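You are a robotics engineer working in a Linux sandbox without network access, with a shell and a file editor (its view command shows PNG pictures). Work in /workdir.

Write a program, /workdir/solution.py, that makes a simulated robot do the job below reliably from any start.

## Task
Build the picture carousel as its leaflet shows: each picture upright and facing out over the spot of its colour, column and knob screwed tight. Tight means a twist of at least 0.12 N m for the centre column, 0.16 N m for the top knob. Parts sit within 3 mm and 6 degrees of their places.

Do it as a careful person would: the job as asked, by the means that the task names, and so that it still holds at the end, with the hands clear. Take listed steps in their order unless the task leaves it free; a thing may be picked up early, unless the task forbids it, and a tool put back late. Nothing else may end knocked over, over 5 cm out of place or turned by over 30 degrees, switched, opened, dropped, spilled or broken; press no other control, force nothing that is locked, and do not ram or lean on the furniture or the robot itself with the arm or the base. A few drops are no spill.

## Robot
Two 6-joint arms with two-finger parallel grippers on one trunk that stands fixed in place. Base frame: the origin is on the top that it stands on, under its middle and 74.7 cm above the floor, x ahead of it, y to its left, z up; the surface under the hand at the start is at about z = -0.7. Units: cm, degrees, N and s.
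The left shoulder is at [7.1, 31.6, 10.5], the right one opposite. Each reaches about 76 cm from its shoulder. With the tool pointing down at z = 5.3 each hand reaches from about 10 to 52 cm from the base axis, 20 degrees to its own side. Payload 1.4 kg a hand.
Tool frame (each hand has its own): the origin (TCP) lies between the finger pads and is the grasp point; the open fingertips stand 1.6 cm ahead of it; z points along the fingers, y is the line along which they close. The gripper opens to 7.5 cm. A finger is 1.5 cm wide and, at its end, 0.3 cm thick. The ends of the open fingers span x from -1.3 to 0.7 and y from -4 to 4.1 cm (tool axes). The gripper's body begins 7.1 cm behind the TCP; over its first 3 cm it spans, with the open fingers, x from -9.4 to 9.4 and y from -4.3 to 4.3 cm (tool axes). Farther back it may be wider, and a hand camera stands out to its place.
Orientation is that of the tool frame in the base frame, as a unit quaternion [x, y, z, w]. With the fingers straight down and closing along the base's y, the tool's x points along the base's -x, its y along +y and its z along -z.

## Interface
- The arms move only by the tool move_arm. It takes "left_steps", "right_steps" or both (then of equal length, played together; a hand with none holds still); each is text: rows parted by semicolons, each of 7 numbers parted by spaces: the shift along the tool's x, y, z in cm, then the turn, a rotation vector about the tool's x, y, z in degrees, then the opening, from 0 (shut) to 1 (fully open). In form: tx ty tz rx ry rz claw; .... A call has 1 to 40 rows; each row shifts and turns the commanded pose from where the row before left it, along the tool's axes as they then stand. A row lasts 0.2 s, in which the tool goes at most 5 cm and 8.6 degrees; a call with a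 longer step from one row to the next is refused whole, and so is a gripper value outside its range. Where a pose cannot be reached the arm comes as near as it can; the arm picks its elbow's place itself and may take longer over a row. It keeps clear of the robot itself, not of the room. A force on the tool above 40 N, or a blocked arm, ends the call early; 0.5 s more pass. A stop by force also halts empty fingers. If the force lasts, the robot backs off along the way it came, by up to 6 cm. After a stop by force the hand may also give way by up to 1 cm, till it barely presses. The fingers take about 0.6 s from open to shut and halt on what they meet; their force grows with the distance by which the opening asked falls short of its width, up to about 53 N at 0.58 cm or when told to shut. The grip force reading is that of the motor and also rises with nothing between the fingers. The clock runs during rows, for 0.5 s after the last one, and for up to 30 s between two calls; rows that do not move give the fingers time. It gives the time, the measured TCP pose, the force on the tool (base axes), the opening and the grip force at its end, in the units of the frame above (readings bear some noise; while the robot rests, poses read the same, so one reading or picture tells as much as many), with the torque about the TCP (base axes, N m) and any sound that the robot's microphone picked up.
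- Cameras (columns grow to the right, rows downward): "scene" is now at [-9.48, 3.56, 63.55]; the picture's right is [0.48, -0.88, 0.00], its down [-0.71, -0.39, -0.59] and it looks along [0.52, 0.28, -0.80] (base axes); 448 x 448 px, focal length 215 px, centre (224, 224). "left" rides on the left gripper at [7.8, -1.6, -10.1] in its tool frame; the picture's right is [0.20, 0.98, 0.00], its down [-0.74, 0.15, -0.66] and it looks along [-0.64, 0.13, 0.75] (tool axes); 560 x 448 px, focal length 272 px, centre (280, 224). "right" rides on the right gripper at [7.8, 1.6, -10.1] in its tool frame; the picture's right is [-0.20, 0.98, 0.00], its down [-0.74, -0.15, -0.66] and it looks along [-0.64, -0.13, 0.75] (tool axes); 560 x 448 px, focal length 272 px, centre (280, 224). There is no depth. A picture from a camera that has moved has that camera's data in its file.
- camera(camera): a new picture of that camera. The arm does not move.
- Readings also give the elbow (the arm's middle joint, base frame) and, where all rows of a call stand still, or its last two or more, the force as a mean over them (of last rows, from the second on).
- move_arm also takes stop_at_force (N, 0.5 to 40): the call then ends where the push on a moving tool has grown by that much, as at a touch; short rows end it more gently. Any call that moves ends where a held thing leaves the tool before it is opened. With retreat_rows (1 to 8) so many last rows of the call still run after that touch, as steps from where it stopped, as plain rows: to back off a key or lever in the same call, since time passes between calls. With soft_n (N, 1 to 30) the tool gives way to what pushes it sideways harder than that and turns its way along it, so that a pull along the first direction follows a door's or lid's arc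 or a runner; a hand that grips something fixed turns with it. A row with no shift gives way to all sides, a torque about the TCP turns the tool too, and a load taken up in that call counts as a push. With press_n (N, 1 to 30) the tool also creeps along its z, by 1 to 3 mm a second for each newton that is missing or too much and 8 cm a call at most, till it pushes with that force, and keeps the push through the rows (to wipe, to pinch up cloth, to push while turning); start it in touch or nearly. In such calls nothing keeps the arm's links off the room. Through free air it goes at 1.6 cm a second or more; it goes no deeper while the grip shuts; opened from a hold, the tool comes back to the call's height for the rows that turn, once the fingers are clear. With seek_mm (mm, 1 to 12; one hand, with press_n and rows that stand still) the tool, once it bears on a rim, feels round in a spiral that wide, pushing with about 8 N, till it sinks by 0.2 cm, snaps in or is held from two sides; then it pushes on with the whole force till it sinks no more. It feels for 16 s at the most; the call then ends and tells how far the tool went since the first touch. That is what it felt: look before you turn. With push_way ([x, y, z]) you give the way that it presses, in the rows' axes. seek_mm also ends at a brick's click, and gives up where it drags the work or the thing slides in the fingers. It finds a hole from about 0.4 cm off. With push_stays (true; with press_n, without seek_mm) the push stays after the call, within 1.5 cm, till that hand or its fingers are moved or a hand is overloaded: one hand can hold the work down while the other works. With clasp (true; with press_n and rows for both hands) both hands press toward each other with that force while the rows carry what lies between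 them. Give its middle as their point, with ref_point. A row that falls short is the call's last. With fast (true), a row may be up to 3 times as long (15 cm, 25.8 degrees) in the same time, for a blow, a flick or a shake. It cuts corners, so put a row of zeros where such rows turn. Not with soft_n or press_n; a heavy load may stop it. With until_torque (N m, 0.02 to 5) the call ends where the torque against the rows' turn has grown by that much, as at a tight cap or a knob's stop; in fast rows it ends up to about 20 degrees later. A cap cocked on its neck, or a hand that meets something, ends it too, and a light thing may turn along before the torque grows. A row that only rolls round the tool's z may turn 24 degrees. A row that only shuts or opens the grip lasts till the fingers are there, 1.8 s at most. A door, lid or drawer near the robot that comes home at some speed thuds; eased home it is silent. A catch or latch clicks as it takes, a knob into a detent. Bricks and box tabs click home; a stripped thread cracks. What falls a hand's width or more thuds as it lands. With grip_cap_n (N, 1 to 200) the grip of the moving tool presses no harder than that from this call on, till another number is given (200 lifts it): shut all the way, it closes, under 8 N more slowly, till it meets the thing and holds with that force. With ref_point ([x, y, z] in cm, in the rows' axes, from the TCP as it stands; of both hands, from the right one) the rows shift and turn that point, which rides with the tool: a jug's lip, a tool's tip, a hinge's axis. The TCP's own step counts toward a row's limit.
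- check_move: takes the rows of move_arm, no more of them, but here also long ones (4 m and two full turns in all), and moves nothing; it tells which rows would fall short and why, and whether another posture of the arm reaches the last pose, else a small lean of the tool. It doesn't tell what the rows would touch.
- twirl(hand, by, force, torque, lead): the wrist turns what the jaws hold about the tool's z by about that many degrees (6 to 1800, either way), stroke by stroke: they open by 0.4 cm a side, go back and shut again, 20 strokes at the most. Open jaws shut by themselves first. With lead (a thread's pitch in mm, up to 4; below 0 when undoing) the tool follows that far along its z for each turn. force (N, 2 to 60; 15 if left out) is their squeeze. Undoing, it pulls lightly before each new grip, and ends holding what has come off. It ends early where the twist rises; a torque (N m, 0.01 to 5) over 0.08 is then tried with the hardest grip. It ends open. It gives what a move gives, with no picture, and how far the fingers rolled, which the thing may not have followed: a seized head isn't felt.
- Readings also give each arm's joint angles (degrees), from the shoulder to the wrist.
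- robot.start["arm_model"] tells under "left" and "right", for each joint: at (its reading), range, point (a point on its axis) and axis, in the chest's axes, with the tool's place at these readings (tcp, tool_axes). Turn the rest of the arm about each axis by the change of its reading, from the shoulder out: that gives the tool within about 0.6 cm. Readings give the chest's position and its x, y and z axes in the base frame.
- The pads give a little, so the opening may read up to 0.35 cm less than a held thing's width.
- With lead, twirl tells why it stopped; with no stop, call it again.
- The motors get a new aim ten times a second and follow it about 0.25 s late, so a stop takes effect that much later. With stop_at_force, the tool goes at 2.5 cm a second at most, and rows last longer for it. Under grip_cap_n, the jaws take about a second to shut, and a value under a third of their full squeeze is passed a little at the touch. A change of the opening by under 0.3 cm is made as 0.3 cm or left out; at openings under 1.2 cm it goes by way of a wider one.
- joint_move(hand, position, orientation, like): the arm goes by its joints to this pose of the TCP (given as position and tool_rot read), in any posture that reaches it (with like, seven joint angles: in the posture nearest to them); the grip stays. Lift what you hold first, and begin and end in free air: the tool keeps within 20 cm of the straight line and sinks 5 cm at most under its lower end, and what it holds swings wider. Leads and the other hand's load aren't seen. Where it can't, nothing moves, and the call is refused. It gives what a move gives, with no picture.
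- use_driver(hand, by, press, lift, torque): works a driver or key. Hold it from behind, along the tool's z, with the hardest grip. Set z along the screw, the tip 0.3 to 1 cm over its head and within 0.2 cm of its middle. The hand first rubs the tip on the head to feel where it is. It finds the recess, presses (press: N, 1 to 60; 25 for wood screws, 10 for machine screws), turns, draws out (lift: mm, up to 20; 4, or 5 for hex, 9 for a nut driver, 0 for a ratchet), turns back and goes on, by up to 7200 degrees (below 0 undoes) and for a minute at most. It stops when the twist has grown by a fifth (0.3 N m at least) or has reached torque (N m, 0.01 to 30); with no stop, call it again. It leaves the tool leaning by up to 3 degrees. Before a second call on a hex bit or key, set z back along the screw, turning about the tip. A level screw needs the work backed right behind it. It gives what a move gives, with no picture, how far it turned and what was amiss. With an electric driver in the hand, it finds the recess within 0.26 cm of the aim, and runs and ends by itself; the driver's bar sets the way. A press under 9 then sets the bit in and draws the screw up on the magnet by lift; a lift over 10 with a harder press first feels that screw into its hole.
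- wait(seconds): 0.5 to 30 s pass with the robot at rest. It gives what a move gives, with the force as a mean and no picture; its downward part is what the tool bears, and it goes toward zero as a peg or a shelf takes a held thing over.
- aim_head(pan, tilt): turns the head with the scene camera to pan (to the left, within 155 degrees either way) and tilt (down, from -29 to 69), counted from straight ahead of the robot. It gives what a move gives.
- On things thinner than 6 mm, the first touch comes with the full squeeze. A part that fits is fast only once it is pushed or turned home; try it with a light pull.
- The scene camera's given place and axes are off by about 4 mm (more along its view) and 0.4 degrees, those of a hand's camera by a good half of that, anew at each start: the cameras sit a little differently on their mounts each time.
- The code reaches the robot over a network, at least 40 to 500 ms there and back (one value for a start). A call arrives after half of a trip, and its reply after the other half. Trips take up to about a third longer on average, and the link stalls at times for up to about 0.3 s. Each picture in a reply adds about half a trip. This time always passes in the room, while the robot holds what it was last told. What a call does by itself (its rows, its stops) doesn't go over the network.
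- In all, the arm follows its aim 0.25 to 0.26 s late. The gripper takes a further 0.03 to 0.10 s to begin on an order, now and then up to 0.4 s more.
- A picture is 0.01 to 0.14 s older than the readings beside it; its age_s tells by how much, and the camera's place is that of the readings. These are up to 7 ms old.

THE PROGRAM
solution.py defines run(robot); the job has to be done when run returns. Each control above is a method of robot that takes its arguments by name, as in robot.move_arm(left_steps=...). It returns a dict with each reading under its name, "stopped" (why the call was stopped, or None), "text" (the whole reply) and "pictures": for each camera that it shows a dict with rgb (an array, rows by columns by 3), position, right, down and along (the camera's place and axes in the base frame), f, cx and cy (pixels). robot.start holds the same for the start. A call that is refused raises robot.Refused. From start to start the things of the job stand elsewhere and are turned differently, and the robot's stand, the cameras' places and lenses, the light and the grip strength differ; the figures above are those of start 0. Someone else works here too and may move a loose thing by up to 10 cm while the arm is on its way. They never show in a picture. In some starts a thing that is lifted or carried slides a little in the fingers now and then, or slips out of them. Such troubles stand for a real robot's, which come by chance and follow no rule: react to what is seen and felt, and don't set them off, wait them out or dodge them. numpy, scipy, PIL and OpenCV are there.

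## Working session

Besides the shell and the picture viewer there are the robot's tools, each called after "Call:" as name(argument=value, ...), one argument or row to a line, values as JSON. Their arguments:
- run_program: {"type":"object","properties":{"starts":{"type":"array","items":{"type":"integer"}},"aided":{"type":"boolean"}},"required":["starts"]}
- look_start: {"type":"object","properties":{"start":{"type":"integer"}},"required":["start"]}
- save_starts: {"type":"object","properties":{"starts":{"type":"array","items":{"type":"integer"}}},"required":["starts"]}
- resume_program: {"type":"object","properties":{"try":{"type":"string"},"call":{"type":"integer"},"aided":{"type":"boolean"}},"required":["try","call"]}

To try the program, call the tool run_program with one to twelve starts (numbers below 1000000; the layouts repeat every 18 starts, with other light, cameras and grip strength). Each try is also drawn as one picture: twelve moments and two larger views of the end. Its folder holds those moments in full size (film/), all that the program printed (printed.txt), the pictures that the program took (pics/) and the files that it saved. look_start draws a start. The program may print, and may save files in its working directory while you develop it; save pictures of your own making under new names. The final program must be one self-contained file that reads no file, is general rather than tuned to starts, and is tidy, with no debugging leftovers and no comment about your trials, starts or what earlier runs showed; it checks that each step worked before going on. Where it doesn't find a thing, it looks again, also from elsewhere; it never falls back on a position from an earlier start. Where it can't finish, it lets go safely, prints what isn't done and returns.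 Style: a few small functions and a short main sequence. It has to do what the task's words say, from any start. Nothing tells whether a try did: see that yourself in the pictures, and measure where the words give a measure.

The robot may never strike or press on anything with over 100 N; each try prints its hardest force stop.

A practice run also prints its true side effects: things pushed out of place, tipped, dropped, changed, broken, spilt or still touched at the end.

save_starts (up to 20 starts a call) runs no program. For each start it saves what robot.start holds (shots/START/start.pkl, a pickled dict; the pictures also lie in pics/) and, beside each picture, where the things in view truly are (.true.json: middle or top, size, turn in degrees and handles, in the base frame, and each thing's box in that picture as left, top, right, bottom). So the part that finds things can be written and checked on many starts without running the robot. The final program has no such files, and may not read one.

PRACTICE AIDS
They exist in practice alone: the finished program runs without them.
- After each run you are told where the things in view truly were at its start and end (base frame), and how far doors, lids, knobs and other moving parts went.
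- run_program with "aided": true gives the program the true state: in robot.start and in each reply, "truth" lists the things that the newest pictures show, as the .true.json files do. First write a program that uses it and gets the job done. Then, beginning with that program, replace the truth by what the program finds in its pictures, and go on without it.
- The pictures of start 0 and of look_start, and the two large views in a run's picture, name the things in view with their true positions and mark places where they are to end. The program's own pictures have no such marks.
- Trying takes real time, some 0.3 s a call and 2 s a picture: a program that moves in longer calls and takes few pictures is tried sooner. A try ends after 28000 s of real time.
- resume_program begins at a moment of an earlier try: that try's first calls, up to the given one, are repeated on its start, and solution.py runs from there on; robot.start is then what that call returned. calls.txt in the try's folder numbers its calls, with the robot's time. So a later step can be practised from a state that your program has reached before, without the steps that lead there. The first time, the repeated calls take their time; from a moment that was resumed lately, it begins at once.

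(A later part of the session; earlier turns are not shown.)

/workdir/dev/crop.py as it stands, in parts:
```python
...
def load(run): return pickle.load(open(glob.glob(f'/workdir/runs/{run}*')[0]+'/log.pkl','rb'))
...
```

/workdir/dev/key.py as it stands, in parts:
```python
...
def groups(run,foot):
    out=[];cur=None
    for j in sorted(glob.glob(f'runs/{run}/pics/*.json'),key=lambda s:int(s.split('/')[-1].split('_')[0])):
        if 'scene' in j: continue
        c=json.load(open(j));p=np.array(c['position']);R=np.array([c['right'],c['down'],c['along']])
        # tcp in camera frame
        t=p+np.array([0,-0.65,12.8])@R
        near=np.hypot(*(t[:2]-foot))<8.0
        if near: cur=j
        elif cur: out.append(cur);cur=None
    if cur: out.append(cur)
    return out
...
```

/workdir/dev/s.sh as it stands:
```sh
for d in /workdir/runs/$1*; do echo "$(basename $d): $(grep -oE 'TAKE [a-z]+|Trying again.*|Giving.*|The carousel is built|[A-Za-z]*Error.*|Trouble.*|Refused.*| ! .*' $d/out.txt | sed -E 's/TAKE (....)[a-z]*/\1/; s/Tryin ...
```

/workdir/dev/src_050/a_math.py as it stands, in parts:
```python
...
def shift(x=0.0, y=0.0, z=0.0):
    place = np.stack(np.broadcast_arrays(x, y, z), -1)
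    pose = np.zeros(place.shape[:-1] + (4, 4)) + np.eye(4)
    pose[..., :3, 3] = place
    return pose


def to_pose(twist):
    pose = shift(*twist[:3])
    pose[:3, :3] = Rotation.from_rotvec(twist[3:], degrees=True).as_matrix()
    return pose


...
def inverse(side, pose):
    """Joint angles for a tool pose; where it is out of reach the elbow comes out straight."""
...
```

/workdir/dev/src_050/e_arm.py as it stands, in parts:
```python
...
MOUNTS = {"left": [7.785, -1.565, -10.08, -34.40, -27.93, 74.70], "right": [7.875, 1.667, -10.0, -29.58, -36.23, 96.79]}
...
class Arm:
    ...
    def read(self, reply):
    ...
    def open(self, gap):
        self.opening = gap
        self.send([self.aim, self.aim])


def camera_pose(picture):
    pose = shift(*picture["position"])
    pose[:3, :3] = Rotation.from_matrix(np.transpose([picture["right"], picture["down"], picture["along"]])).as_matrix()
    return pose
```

View /workdir/runs/051_start512/film.png

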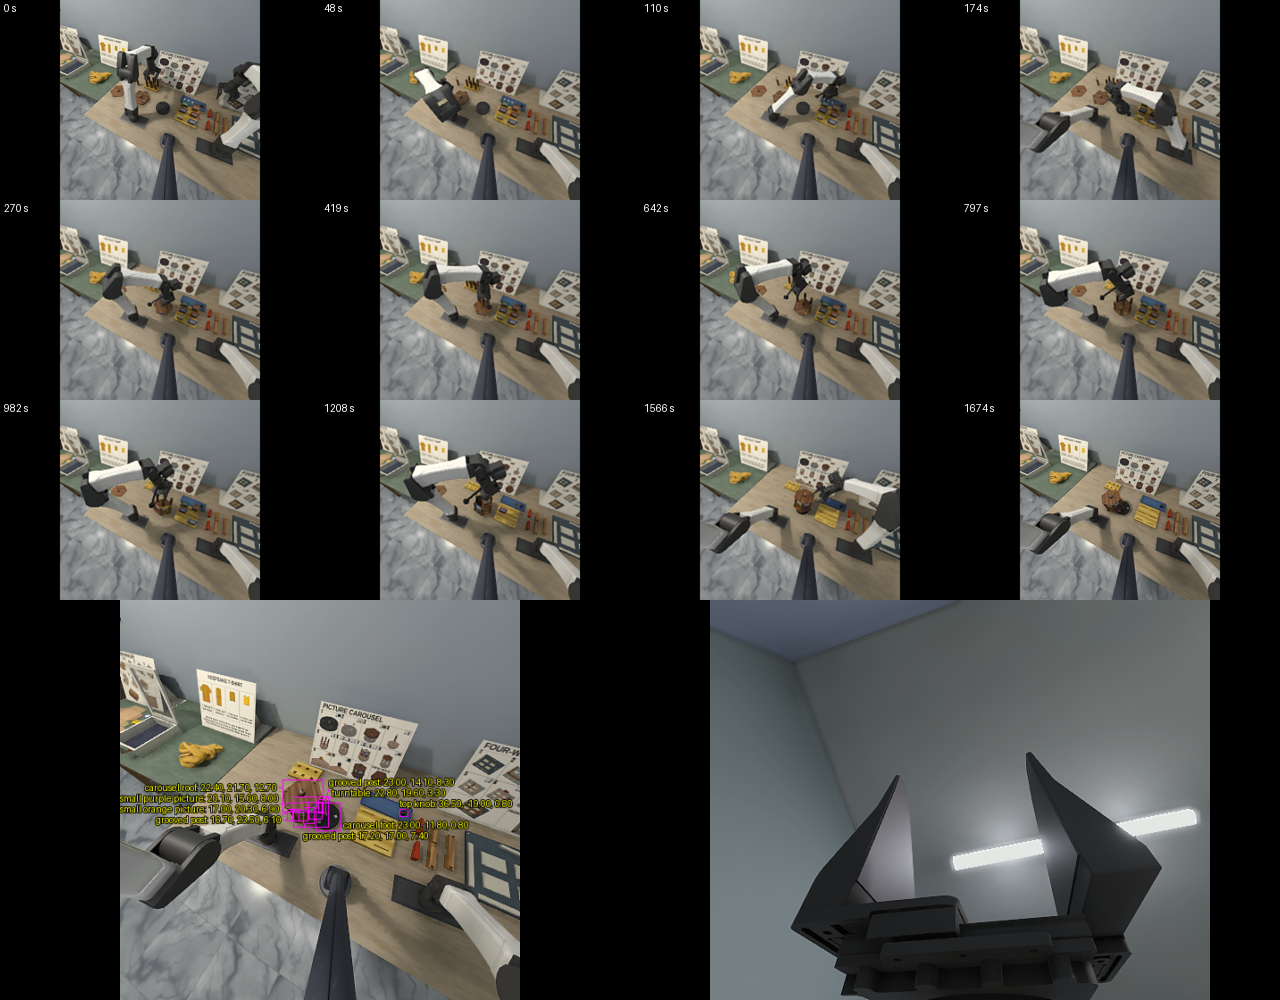

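View /workdir/runs/051_start550/film.png

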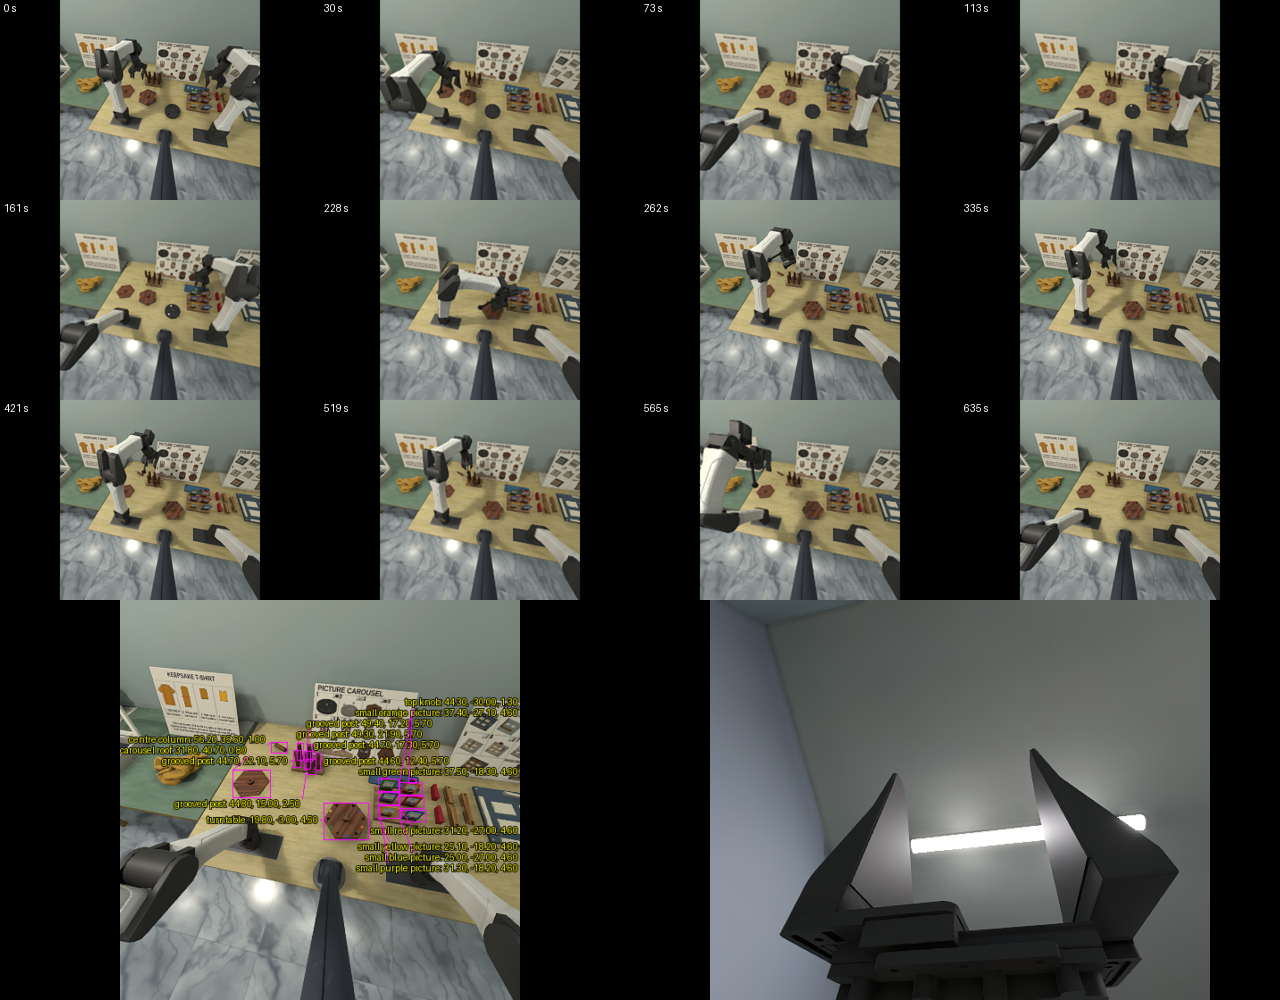

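```bash
cd /workdir; cat > dev/seq.py <<'E'
import sys,glob,json,numpy as np,cv2
run,a,b=sys.argv[1],int(sys.argv[2]),int(sys.argv[3]);cols=int(sys.argv[4]) if len(sys.argv)>4 else 5;sc=float(sys.argv[5]) if len(sys.argv)>5 else .62
exec(''.join(open(f).read() for f in sorted(glob.glob('src/[a-e]_*.py'))))
num=lambda j:int(j.split('/')[-1].split('_')[0]);ims=[]
for j in sorted(glob.glob(f'runs/{run}/pics/*.json'),key=num):
    if a<=num(j)<=b:
        c=json.load(open(j));name=j.split('_')[-1][:-5]
        if name!='scene':
            P=camera_pose(c)@inv(to_pose(MOUNTS[name]));s=1 if name=='left' else -1
            print(num(j),name,P[:3,3].round(1),inverse(s,shift(-6,-30*s)@P).round(0))
        im=cv2.resize(cv2.imread(j[:-4]+'png'),(int(560*sc),int(448*sc)),interpolation=cv2.INTER_AREA)
        if name!='scene': im=im[::-1,::-1].copy()
        cv2.putText(im,f'{num(j)} {name}',(4,14),0,.45,(0,255,255),1);ims.append(im)
while len(ims)%cols: ims.append(0*ims[0])
cv2.imwrite('v/m.png',np.vstack([np.hstack(ims[i:i+cols]) for i in range(0,len(ims),cols)]))
E
ls runs/051_start512/pics | grep scene.png | tr '\n' ' '; echo;  ls runs/051_start550/pics | grep scene.png | tr '\n' ' '; echo; ls runs/051_start553/pics | grep scene.png | tr '\n' ' '; echo; ls runs/051_start549/pics | grep scene.png | tr '\n' ' '; echo; ls runs/051_start516/pics | grep scene.png | tr '\n' ' '
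```

```text
000_scene.png 006_scene.png 007_scene.png 008_scene.png 1014_scene.png 1034_scene.png 1053_scene.png 926_scene.png 
000_scene.png 006_scene.png 007_scene.png 008_scene.png 206_scene.png 210_scene.png 257_scene.png 263_scene.png 319_scene.png 323_scene.png 397_scene.png 401_scene.png 
000_scene.png 006_scene.png 007_scene.png 008_scene.png 861_scene.png 881_scene.png 
000_scene.png 006_scene.png 007_scene.png 008_scene.png 201_scene.png 
000_scene.png 006_scene.png 007_scene.png 008_scene.png 129_scene.png 157_scene.png 184_scene.png 
```

```bash
cd /workdir; python3 dev/seq.py 051_start512 895 975
```

```text
Traceback (most recent call last):
  File "/workdir/dev/seq.py", line 6, in <module>
    if a<=num(j)<=b:
       ^^^^^^^^^^^^
ValueError: The truth value of an array with more than one element is ambiguous. Use a.any() or a.all()
```

View /workdir/v/m.png

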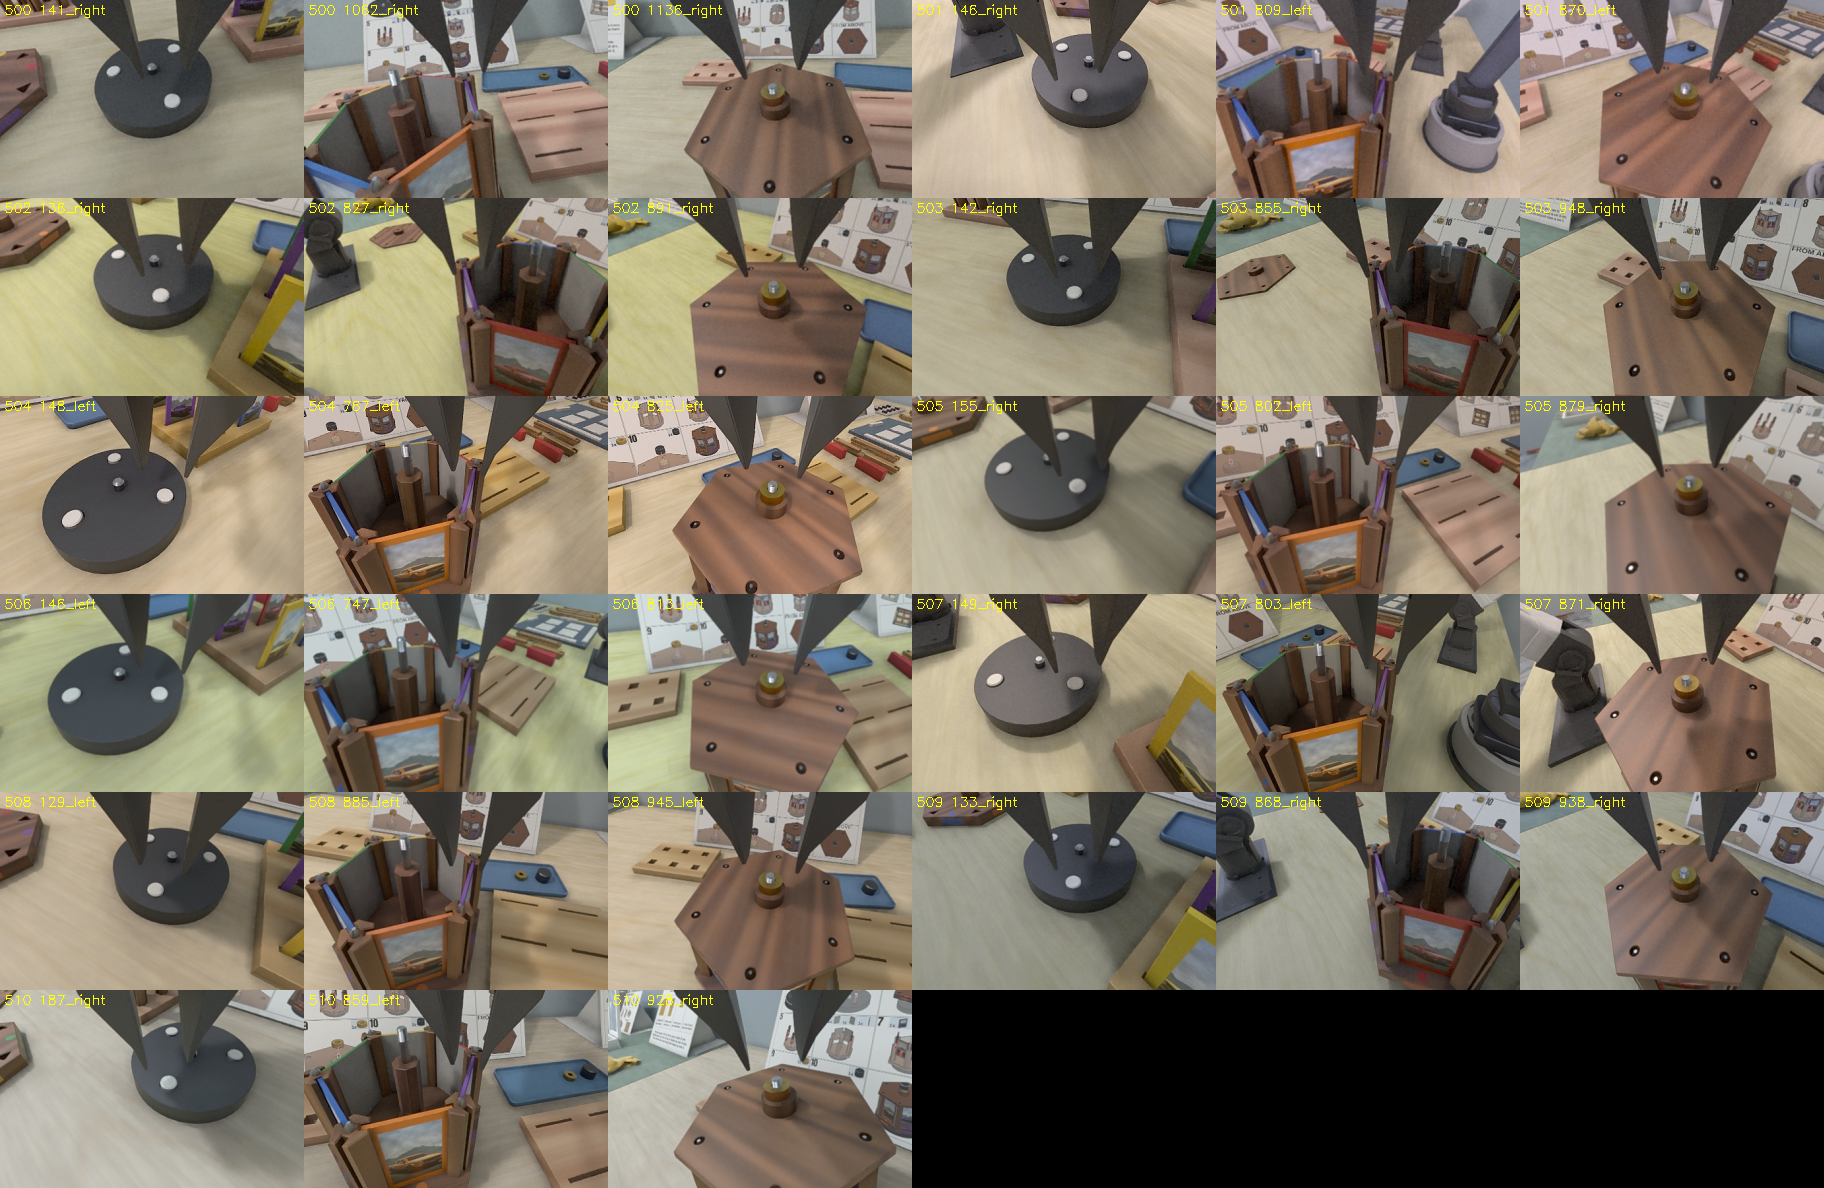

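```bash
cd /workdir; sed -i 's/run,a,b=/run,A_,B_=/; s/if a<=num(j)<=b/if A_<=num(j)<=B_/' dev/seq.py; rm v/m.png; python3 dev/seq.py 051_start512 895 975; sed -n 845,880p runs/051_start512/calls.txt | tr '\n' ';'
```

```text
901 left [23.  13.6 17.8] [ 44. -11. 102.  74.  86. -16.]
907 right [ 37.5 -14.8   4.4] [ 26.   8. 116.  33.  92.   4.]
913 right [ 37.2 -15.    3.1] [ 26.  11. 115.  34.  92.   5.]
916 right [ 36.8 -15.1   1.3] [ 26.  14. 115.  34.  92.   5.]
919 right [ 36.5 -15.3   2.9] [ 26.  13. 112.  39.  92.   5.]
929 left [21.3 14.  22.6] [ 29. -19. 100.  78.  75.  30.]
931 left [26.1 18.1 23. ] [ 39. -23. 102.  75.  88. -62.]
933 left [19.7  7.4 22.6] [ 61. -17.  98.  78. 108.  94.]
935 left [36.8 11.9 12.8] [31. 23. 75. 76. 91.  2.]
937 left [31.8 27.8 12.3] [  8.   1. 103.  74.  84. -47.]
939 left [16.6 27.3 12.7] [ 27. -35. 128.  81.  90. -33.]
941 left [ 8.8 11.8 12.7] [ 71. -21. 121.  75.  92.  62.]
946 right [ 17.  -13.1  14.2] [ 56. -12. 111.  75.  89.  -1.]
948 right [ 30.1 -11.6  12.6] [37. 10. 93. 70. 90.  1.]
953 left [45.4 12.8  9.7] [20. 32. 69. 65. 84.  9.]
955 left [48.2 37.2  6.1] [-13.  26.  87.  57.  66. -87.]
957 left [35.7 32.2 13.9] [-4. 10. 89. 75. 91.  1.]
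959 left [20.6 34.6 13. ] [-16. -22. 120.  76.  92.   2.]
974 left [ 6.  17.5 10.9] [ 87. -36. 132.  73.  79. -36.]
845 1377.6 s move_arm;846 1377.8 s camera;847 1380.7 s move_arm;848 1382.6 s move_arm;849 1384.9 s move_arm;850 1387.0 s move_arm;851 1389.1 s move_arm;852 1389.3 s camera;853 1390.9 s move_arm;854 1392.8 s move_arm;855 1392.9 s camera;856 1394.4 s move_arm;857 1395.9 s move_arm;858 1396.2 s camera;859 1399.2 s move_arm;860 1400.5 s move_arm;861 1402.4 s move_arm;862 1403.3 s joint_move;863 1405.6 s move_arm;864 1407.1 s joint_move;865 1407.3 s camera;866 1409.1 s joint_move;867 1411.0 s move_arm;868 1411.2 s camera;869 1414.8 s move_arm;870 1415.0 s camera;871 1419.3 s move_arm;872 1419.5 s camera;873 1423.1 s move_arm;874 1423.3 s camera;875 1426.3 s move_arm;876 1426.5 s camera;877 1429.4 s move_arm;878 1429.6 s camera;879 1435.1 s move_arm;880 1435.2 s camera;
```

View /workdir/v/m.png

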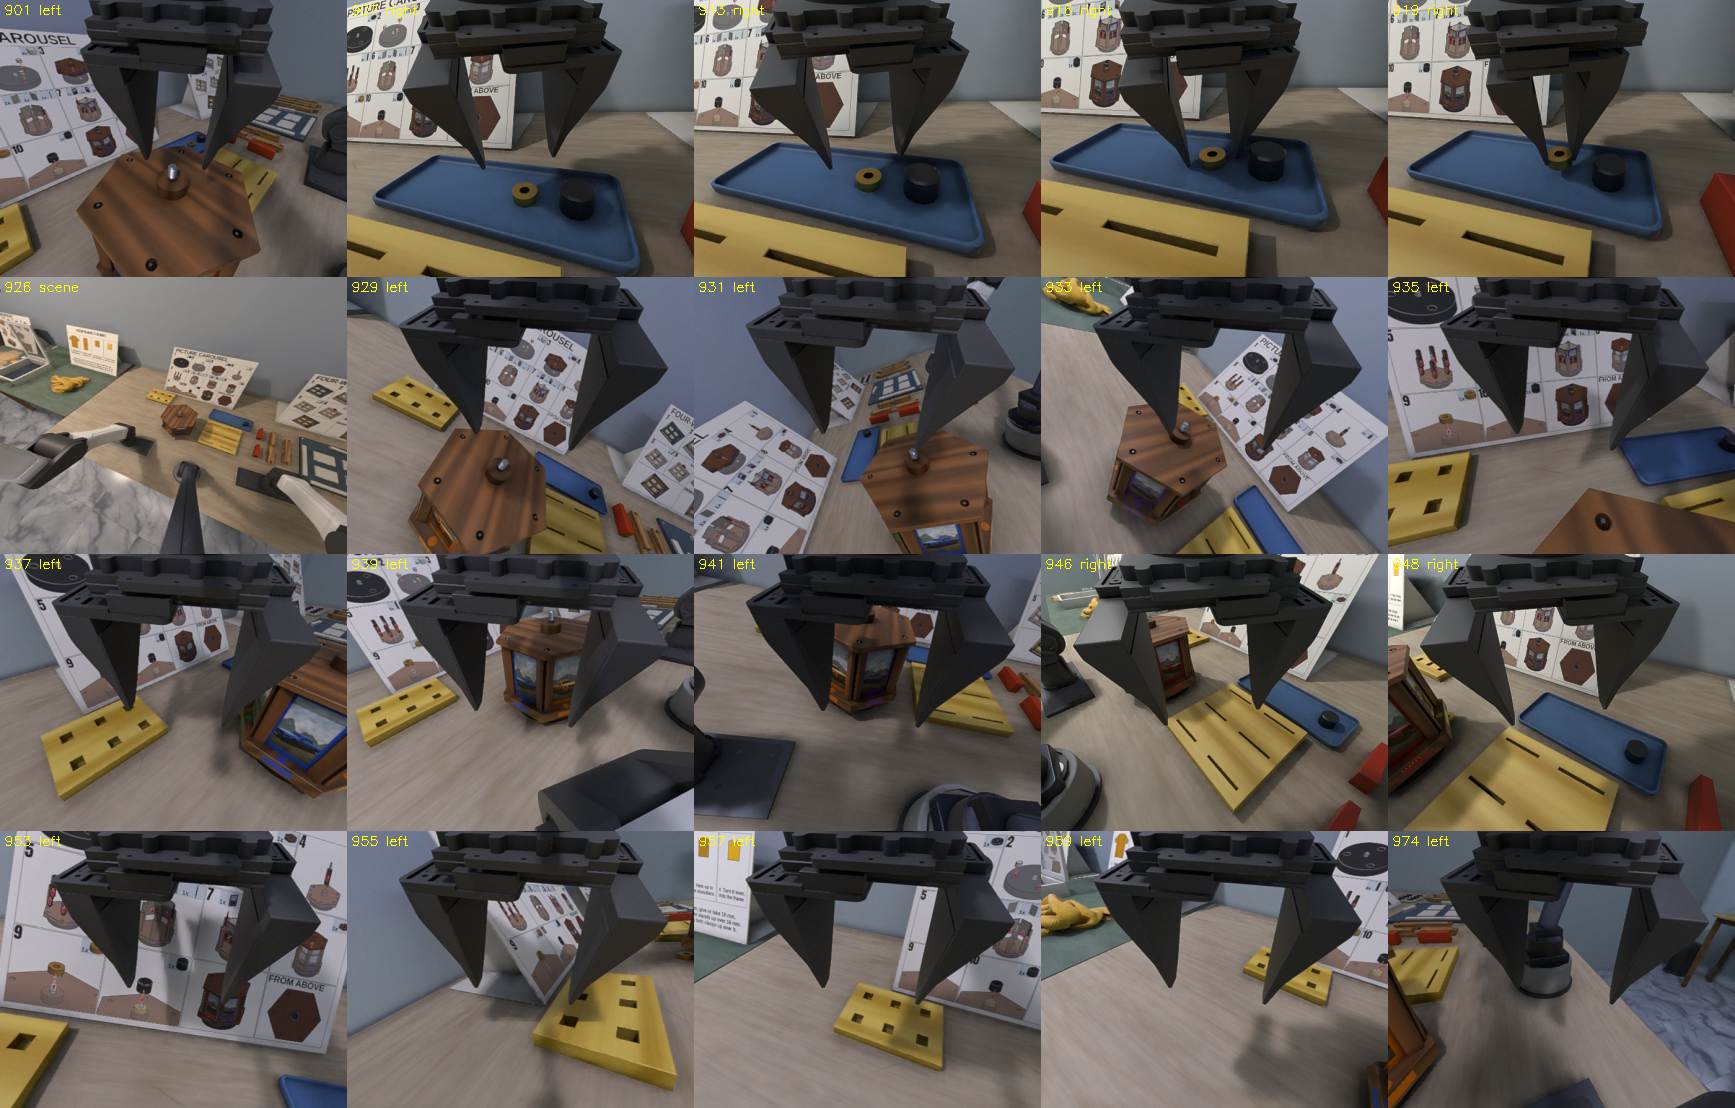

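```bash
cd /workdir; python3 dev/seq.py 051_start512 976 1075 6 0.52
```

```text
979 right [  7.4 -16.1  12.8] [ 86. -27. 124.  77.  84. -29.]
984 left [13.2 -9.6 13.1] [80. 36. 56. 82. 91.  1.]
989 right [ 21.  -25.6  12.7] [ 16. -22. 121.  75.  90.   0.]
991 right [ 35.9 -21.   12.8] [17. 12. 90. 71. 90.  1.]
993 right [ 44.1 -18.4   9. ] [ 16.  23.  84.  58.  81. -26.]
995 right [32.1  9.7 12.1] [40. 45. 57. 74. 52. 69.]
1001 right [36.1 10.3  8.5] [39. 51. 52. 69. 56. 69.]
1009 right [27.5  5.8 12. ] [39. 28. 87. 59. 47. 67.]
1020 right [19.6 -5.5 12.4] [60.  6. 98. 70. 89. -1.]
1022 right [27.6 -4.1 12.9] [ 55.   9.  93.  71.  86. -85.]
1024 right [14.8 -6.   9. ] [ 75. -17. 128.  46. 105.  31.]
1029 left [27.9 15.5 17.5] [ 34.  -8. 100.  70.  92.   4.]
1037 left [19.3 21.  22. ] [ 33. -33. 106.  80.  89.  -0.]
1039 left [19.2 16.1 22.7] [ 36. -31. 106.  80.  92.  63.]
1041 left [24.1 24.4 23.1] [ 28. -32. 105.  81.  88. -64.]
1043 left [36.9 17.6 12.3] [22. 18. 83. 73. 91.  1.]
1045 left [29.  28.5 12.7] [  5.  -6. 109.  70.  92.   2.]
1056 left [29.1 26.3  9.8] [ 12. -40. 145.  34. 100.  28.]
```

View /workdir/v/m.png

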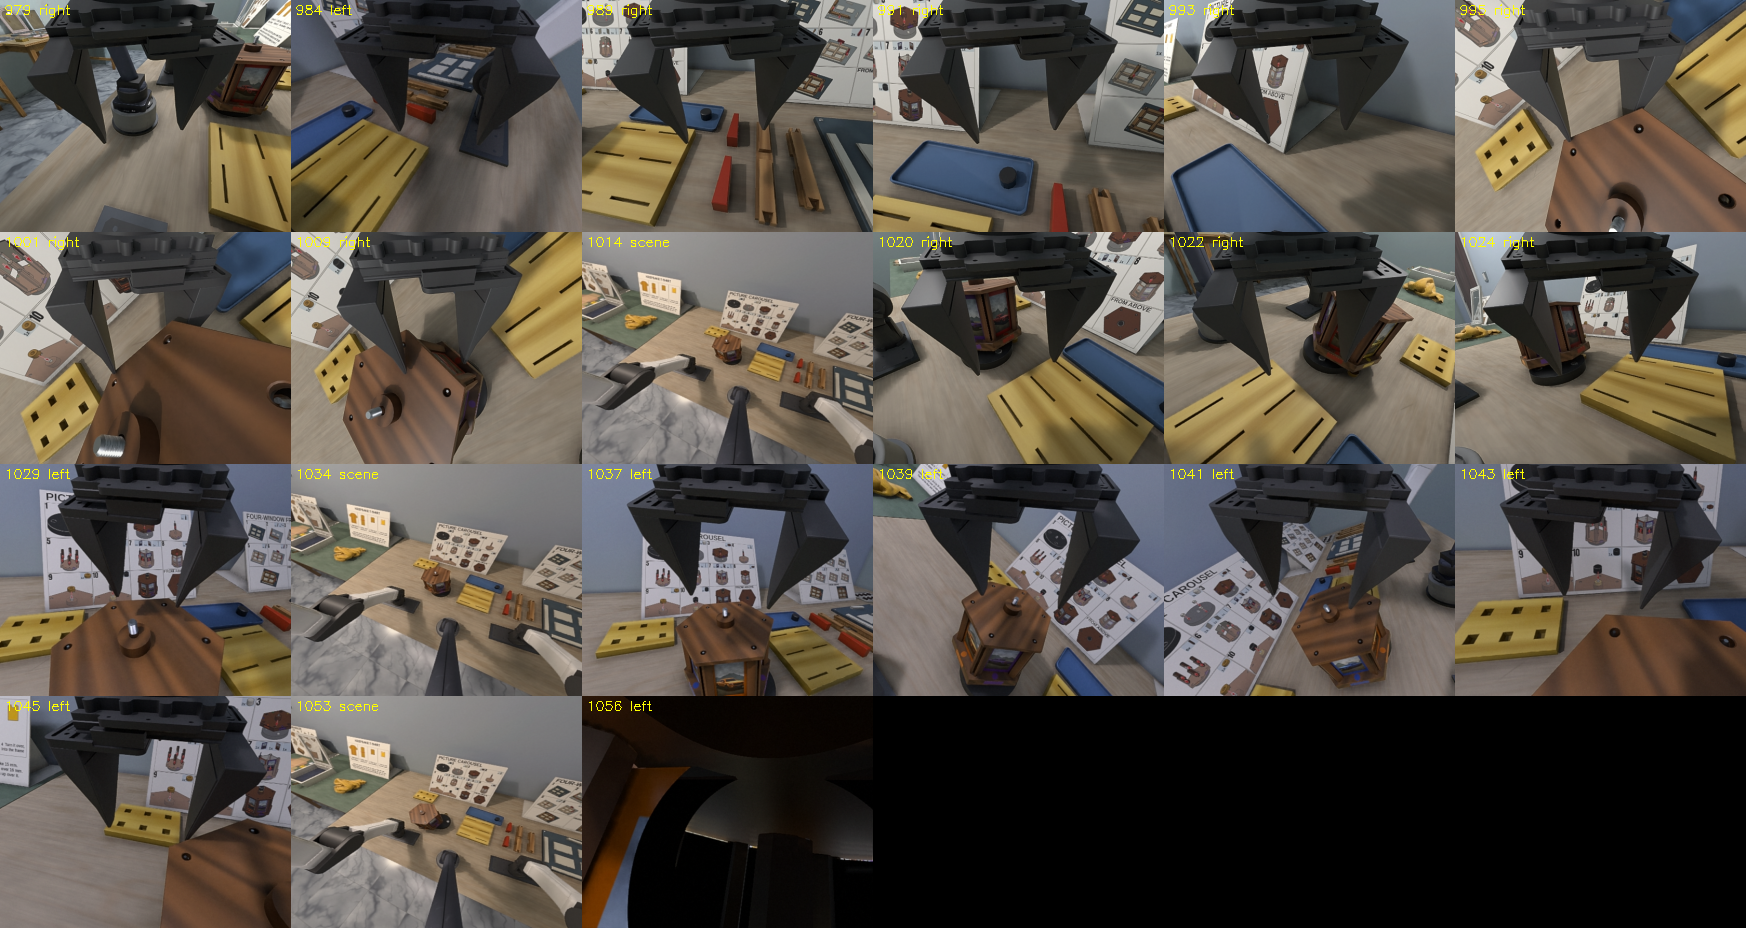

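```bash
cd /workdir; python3 dev/seq.py 051_start550 180 262 5 0.62; sed -n 170,200p runs/051_start550/calls.txt | tr '\n' ';'
```

```text
183 left [20.2 -1.4 10.6] [65. 19. 86. 67. 89.  1.]
186 left [48.8 27.7 18. ] [  8.  28.  57.  78.  92. -52.]
188 left [53.  27.4 14.8] [  3.  37.  51.  70.  86. -14.]
192 left [53.4 27.4 12.9] [  3.  40.  50.  71.  86. -12.]
195 left [53.2 27.6  6.2] [  3.  49.  49.  71.  86. -12.]
198 left [53.1 27.5  8.3] [  3.  49.  43.  77.  86. -12.]
209 left [49.9 26.  17.1] [ 10.  32.  53.  79.  91. -52.]
215 right [ 49.  -13.5  17.2] [21. 27. 63. 62. 90.  2.]
217 right [ 51.4 -14.6  18.6] [ 22.  38.  41.  82.  84. -75.]
220 right [ 50.8 -12.3  18.8] [18. 39. 39. 84. 95. 79.]
225 left [12.1 54.1 24.2] [-75.  -7.  83.  84.  91.   0.]
227 left [25.4 45.7 24.7] [-39.  -8.  83.  84.  90.  -1.]
229 left [30.5 31.6 24.2] [-4. -9. 85. 84. 89. -0.]
231 left [48.1 12.9 16.4] [19. 26. 66. 62. 88. 29.]
234 left [52.6 12.8 14.9] [20. 46. 35. 77. 94. 20.]
240 left [51.9 12.7 12. ] [20. 48. 37. 77. 94. 20.]
243 left [51.9 12.5 11.9] [20. 48. 37. 77. 93. 21.]
247 left [51.9 12.4 12.2] [21. 46. 40. 74. 94. 21.]
250 left [51.6 12.3  5.6] [21. 54. 40. 74. 94. 21.]
260 left [47.5 13.7 16.7] [ 26.  34.  52.  79.  91. -51.]
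262 left [49.4 19.2 16.5] [ 4. 40. 44. 81. 66. 11.]
170 249.0 s camera;171 251.0 s move_arm;172 252.2 s move_arm;173 253.4 s move_arm;174 254.2 s joint_move;175 256.0 s move_arm;176 257.4 s joint_move;177 257.5 s camera;178 259.2 s joint_move;179 261.2 s move_arm;180 261.3 s camera;181 261.7 s camera;182 264.6 s move_arm;183 265.9 s joint_move;184 267.3 s joint_move;185 269.3 s move_arm;186 269.4 s camera;187 271.9 s move_arm;188 271.9 s camera;189 275.9 s move_arm;190 276.0 s camera;191 278.7 s move_arm;192 280.0 s joint_move;193 281.4 s joint_move;194 283.6 s move_arm;195 283.7 s camera;196 285.5 s move_arm;197 285.6 s camera;198 287.9 s move_arm;199 288.0 s camera;200 290.4 s move_arm;
```

View /workdir/v/m.png

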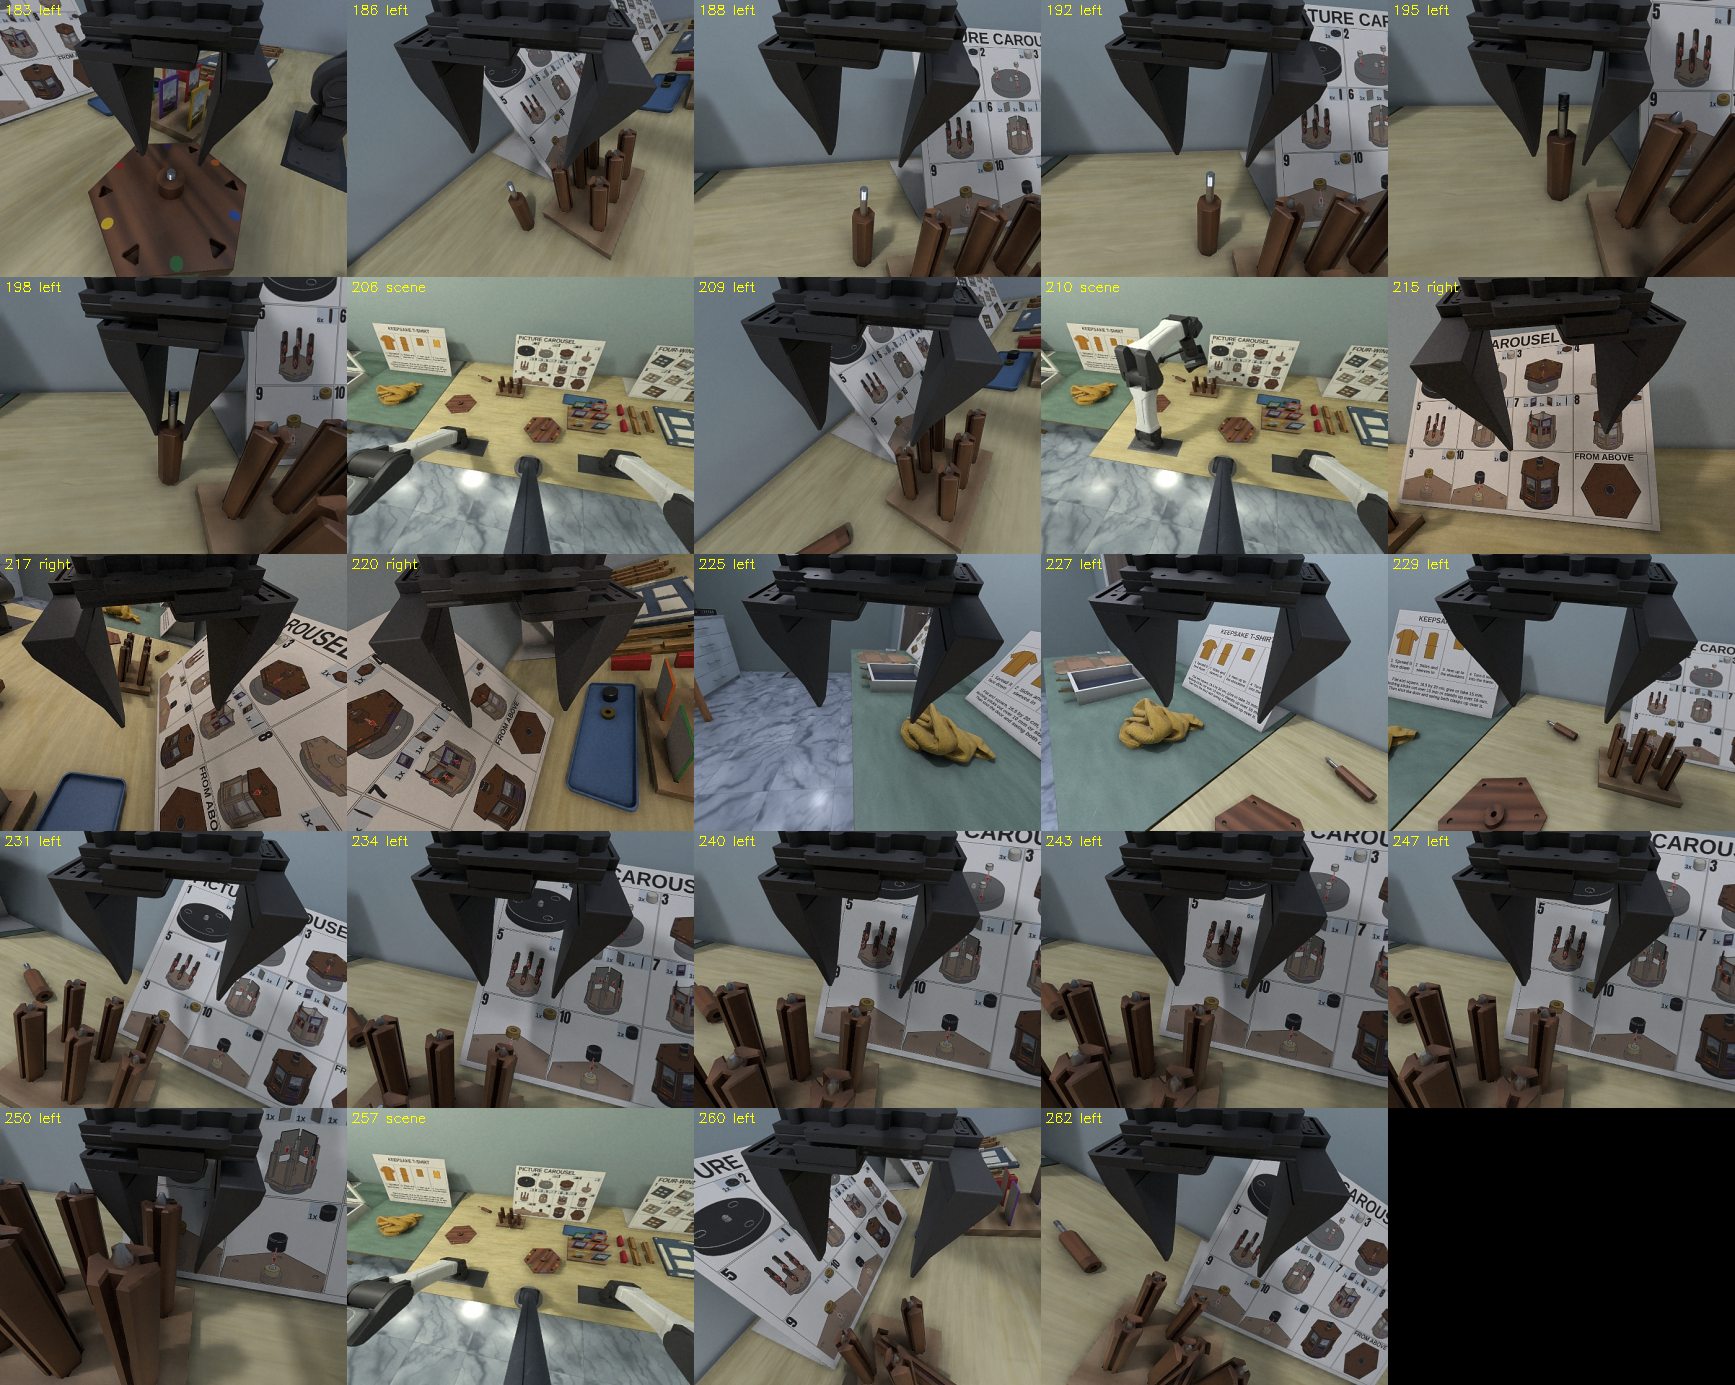

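```bash
cd /workdir; python3 dev/seq.py 051_start553 842 905 6 0.52; ls runs | cut -d_ -f1 | uniq -c | tr '\n' ' '; grep -H "Trying again\|Giving up" runs/0*/out.txt runs/0*/printed.txt 2>/dev/null | cut -c1-150 | sed 's/runs\///; s/Trying again, since the//' | head -60
```

```text
842 left [23.4  5.5 15.9] [54.  0. 96. 66. 88. -5.]
845 left [28.2 51.3  5.7] [-43.  -1. 122.  38.  95.  16.]
848 left [28.  51.1  3.8] [-43.   3. 121.  38.  95.  16.]
851 left [27.7 50.7  1.8] [-43.   7. 121.  38.  95.  16.]
854 left [27.3 50.3  3.4] [-43.   6. 119.  43.  95.  16.]
864 left [28.6 38.4 12.7] [-20.  -4. 107.  69.  90.   0.]
866 left [37.1 41.7  5.4] [-20.   5. 116.  38.  93.   9.]
868 left [36.9 41.6  4. ] [-21.   8. 116.  38.  92.   9.]
871 left [36.3 41.4  1.6] [-21.  12. 115.  38.  92.   9.]
874 left [36.  41.2  3. ] [-20.  11. 113.  42.  93.   9.]
884 left [31.5 28.1 13.2] [  4.  -2. 104.  69.  90.  -1.]
886 left [39.6 27.5  6.6] [  4.   0. 120.  32.  90.   1.]
888 left [39.3 27.6  4.6] [  4.   4. 120.  32.  91.   1.]
891 left [38.8 27.6  2.4] [  4.   8. 120.  32.  91.   1.]
894 left [38.3 27.6  3.9] [  4.   6. 118.  37.  91.   1.]
897 left [27.5  8.3 20.9] [ 45.   2.  83.  76.  86. -14.]
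898 left [27.5  8.3 20.9] [ 45.   2.  83.  76.  86. -14.]
902 left [28.3  8.  18.7] [ 45.   7.  82.  76.  87. -14.]
      1 002       1 003       1 004       3 005       2 006       1 007       3 008       1 009       2 010       3 012       2 013       2 014       1 015       2 016       2 017       2 018       2 019       2 020       1 021       1 022       1 023       1 024       6 025       6 026       1 027       1 028       1 029       6 030       1 031       8 032      11 033      12 034      12 035       1 036      11 038      11 039      12 040      12 041      12 042       1 043       1 044       2 045      12 049      11 050      12 051 025_start1/out.txt:  #23 foot 0.76 , glide 0.00 NO  glide is not where it should be.
025_start1/out.txt:  #28 foot 0.78 , glide 0.07 NO  glide is not where it should be.
025_start1/out.txt:  #30 foot 0.78 , glide 0.11 NO  glide is not where it should be.
025_start14/out.txt:  #22 foot 0.76 , glide 0.00 NO  glide is not where it should be.
025_start14/out.txt:  #29 foot 0.79 , glide 0.86  ERR (.00 .02 -.02) z 4.55 tilt 9 0 m6.9 m7.1 m7.0 m6.8 m6.5 right hand c
025_start48/out.txt:  #22 foot 0.70 , glide 0.00 NO  glide is not where it should be.
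025_start48/out.txt:  #45 foot 0.71 , glide 0.79  ERR (.14 .08 -.15) z 3.25 tilt 7 0 m4.2 m2.3 m2.9 m3.5 m3.0 left hand co
025_start48/out.txt:  #68 foot 0.75 , glide 0.80  ERR (.11 .12 -.13) z 2.15 tilt 6 0 glide does not go in.
025_start7/out.txt:  #22 foot 0.71 , glide 0.00 NO  glide is not where it should be.
025_start7/out.txt:  #44 foot 0.71 , glide 0.78  ERR (.02 .13 -.05) z 2.05 tilt 5 0 glide does not go in.
025_start7/out.txt:  #68 foot 0.75 , glide 0.86  ERR (.02 .10 -.01) z 2.05 tilt 6 0 glide does not go in.
026_start1/out.txt:  #72 post rack 0.69 , post 0.79  m2.2 m2.1 m2.1 m2.1 m2.2 left hand could not be lined up.
026_start1/out.txt:  #79 post rack 0.71 , post 0.79  m3.8 m3.9 m3.8 m3.8 m3.7 left hand could not be lined up.
026_start1/out.txt:  #86 post rack 0.70 , post 0.79  m3.1 m3.2 m3.2 m3.3 m3.1 left hand could not be lined up.
026_start10/out.txt:  #34 tray 0.57 , glide 0.08 NO  pad 0.96 (-.10 -.06) gap 0.0 glide is not in the fingers.
026_start10/out.txt:  #36 tray 0.64 , glide 0.06 NO  glide is not where it was.
026_start10/out.txt:  #38 tray 0.63 , glide 0.05 NO  glide is not where it was.
026_start14/out.txt:   hover (.09 -.03 1.39) (-1 -1 4) F 2 dip (-.03 -.06 1.24) (-1 -1 4) F 2 shake (-.30 .10 .29) (0 0 4) F 0Trying again, since
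026_start14/out.txt:   hover (.10 -.05 .94) (-0 -1 -0) F 1 dip (-.22 .24 .08) (0 0 -0) F -2 shake (-.26 .27 .03) (1 0 -0) F 1Trying again, since 
026_start14/out.txt:   hover (.08 -.04 1.14) (-1 -1 -3) F 1 dip (-.29 .21 -.02) (0 1 -3) F 1 shake (-.26 .15 -.03) (0 1 -3) F 0Trying again, sinc
026_start4/out.txt:  #42 foot 0.00 NO , turntable 0.65  foot is not where it should be.
026_start4/out.txt:  #44 foot 0.00 NO , turntable 0.66  foot is not where it should be.
026_start4/out.txt:  #46 foot 0.00 NO , turntable 0.65  foot is not where it should be.
026_start48/out.txt:  #41 foot 0.00 NO , turntable 0.71  foot is not where it should be.
026_start48/out.txt:  #44 foot 0.00 NO , turntable 0.73  foot is not where it should be.
026_start48/out.txt:  #47 foot 0.00 NO , turntable 0.72  foot is not where it should be.
026_start7/out.txt:   ! move_arm stopped in row 26 (right hand): the arm was blocked (arm near the robot's body); the commanded pose is now the m
026_start7/out.txt:   ! move_arm stops so far: 1 right arm was stopped.
030_start1/out.txt:   press (.03 -.08 -.16) (0 -1 0) F 4 s15/3/6:0.05 column is not in the fingers.
030_start1/out.txt:  #60 column 0.11 NO  column is not where it was.
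030_start1/out.txt:  #62 column 0.09 NO  column is not where it was.
030_start10/out.txt:   ! move_arm heard: thud knob is not in the fingers.
030_start10/out.txt:  #220 picture rack 0.83 , turntable 0.58 (.3 -.2 .3 -.3 -.1 .1), post rack 0.85 (.2 .3 -.2 .0 -.0 -.5), tray 0.83 (-.3 .2 .6
030_start10/out.txt:  #221 picture rack 0.83 , turntable 0.58 (.0 -.1 .2 -.2 -.1 -.1), post rack 0.87 (.3 .1 -.3 .0 -.0 -.1), tray 0.83 (-.4 .2 .
030_start14/out.txt:  #199 turntable 0.39 , roof 0.28 NO  roof is not where it should be.
030_start14/out.txt:  #201 turntable 0.37 , roof 0.28 NO  roof is not where it should be.
030_start14/out.txt:  #203 turntable 0.42 , roof 0.28 NO  roof is not where it should be.
030_start4/out.txt: column is out of reach.
030_start4/out.txt:  #51 picture rack 0.72 , turntable 0.65 (-.1 .0 -.3 -.1 -.0 -.0), roof 0.66 , post rack 0.66 (.2 .2 -.2 .0 .0 .2), tray 0.70 
030_start4/out.txt:  #52 picture rack 0.72 , turntable 0.65 (-.0 .1 -.2 -.1 -.0 -.1), roof 0.66 , post rack 0.66 (.2 .2 -.2 .1 .1 -.1), tray 0.72
030_start48/out.txt:  #35 foot 0.78 , glide 0.20 NO  glide is not where it should be.
030_start48/out.txt:  #37 foot 0.75 , glide 0.23 NO  glide is not where it should be.
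030_start48/out.txt:  #39 foot 0.77 , glide 0.32 NO  glide is not where it should be.
030_start7/out.txt:   press (.09 .08 -.48) (-0 0 -0) F 3 s10/3/2:0.08 MOVED brass collar (.0 .1 .0) -5 tilt 1 s19/32/26:0.15Trying again, since t
030_start7/out.txt:  #213 picture rack 0.74 (-.1 -.2 .4 -.1 -.0 -.0), turntable 0.51 (.7 .1 1.0 .1 -.2 -.7), post rack 0.73 (-1.4 -.5 1.5 -.0 .0 
030_start7/out.txt:  #214 picture rack 0.70 , turntable 0.51 (.6 .0 1.0 .1 -.2 .3), post rack 0.74 (-1.2 -.5 1.5 .0 -.0 .1), tray 0.91 Trying aga
043_start279/out.txt:   ! move_arm stopped in row 12 (right hand): the arm was blocked; the commanded pose is now the measured oneTrying again, s
043_start279/out.txt:   ! move_arm stopped in row 5 (right hand): the arm was blocked (forearm on something outside); the commanded pose is now t
043_start279/out.txt:   ! move_arm stopped in row 5 (right hand): the arm was blocked; the commanded pose is now the measured oneTrying again, si
043_start279/out.txt:   ! move_arm stopped in row 5 (right hand): the arm was blocked; the commanded pose is now the measured oneTrying again, si
043_start279/out.txt:   ! move_arm stopped in row 5 (right hand): the arm was blocked (forearm on something outside); the commanded pose is now t
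043_start279/out.txt:   ! move_arm stopped in row 5 (right hand): the arm was blocked; the commanded pose is now the measured oneGiving up, since
049_start279/out.txt:  #49 column 0.61 (1.0 -2.6 -.3 -.3 .1 -9.6) column is not where it was.
049_start400/out.txt:   press (-.24 -.07 -7.53) (0 -1 -0) F 2 (-.24 -.07 1.17) (-.24 -.07 1.17) picture does not go in.
049_start402/out.txt:   press (-.54 -.25 -.80) (-1 1 -0) F 3 (-.54 -.25 .70) (-.54 -.25 .70) collar does not go home.
049_start402/out.txt:   press (-.34 -.31 -.84) (0 -0 -0) F 3 (-.34 -.31 .66) (-.34 -.31 .66) collar does not go home.
049_start415/out.txt:  #247 turntable 0.72 (-.1 .0 -.0 -.0 .0 -3.0) left arm was stopped.
049_start417/out.txt:  #131 turntable 0.64  h117 h-139 h21 hnan h3 hnan turntable is not where it was.
049_start417/out.txt:  #139 turntable 0.65  h120 h-141 h22 hnan h3 hnan turntable is not where it was.
049_start417/out.txt:  #147 turntable 0.64  h119 h-139 h22 hnan h3 hnan turntable is not where it was.
```

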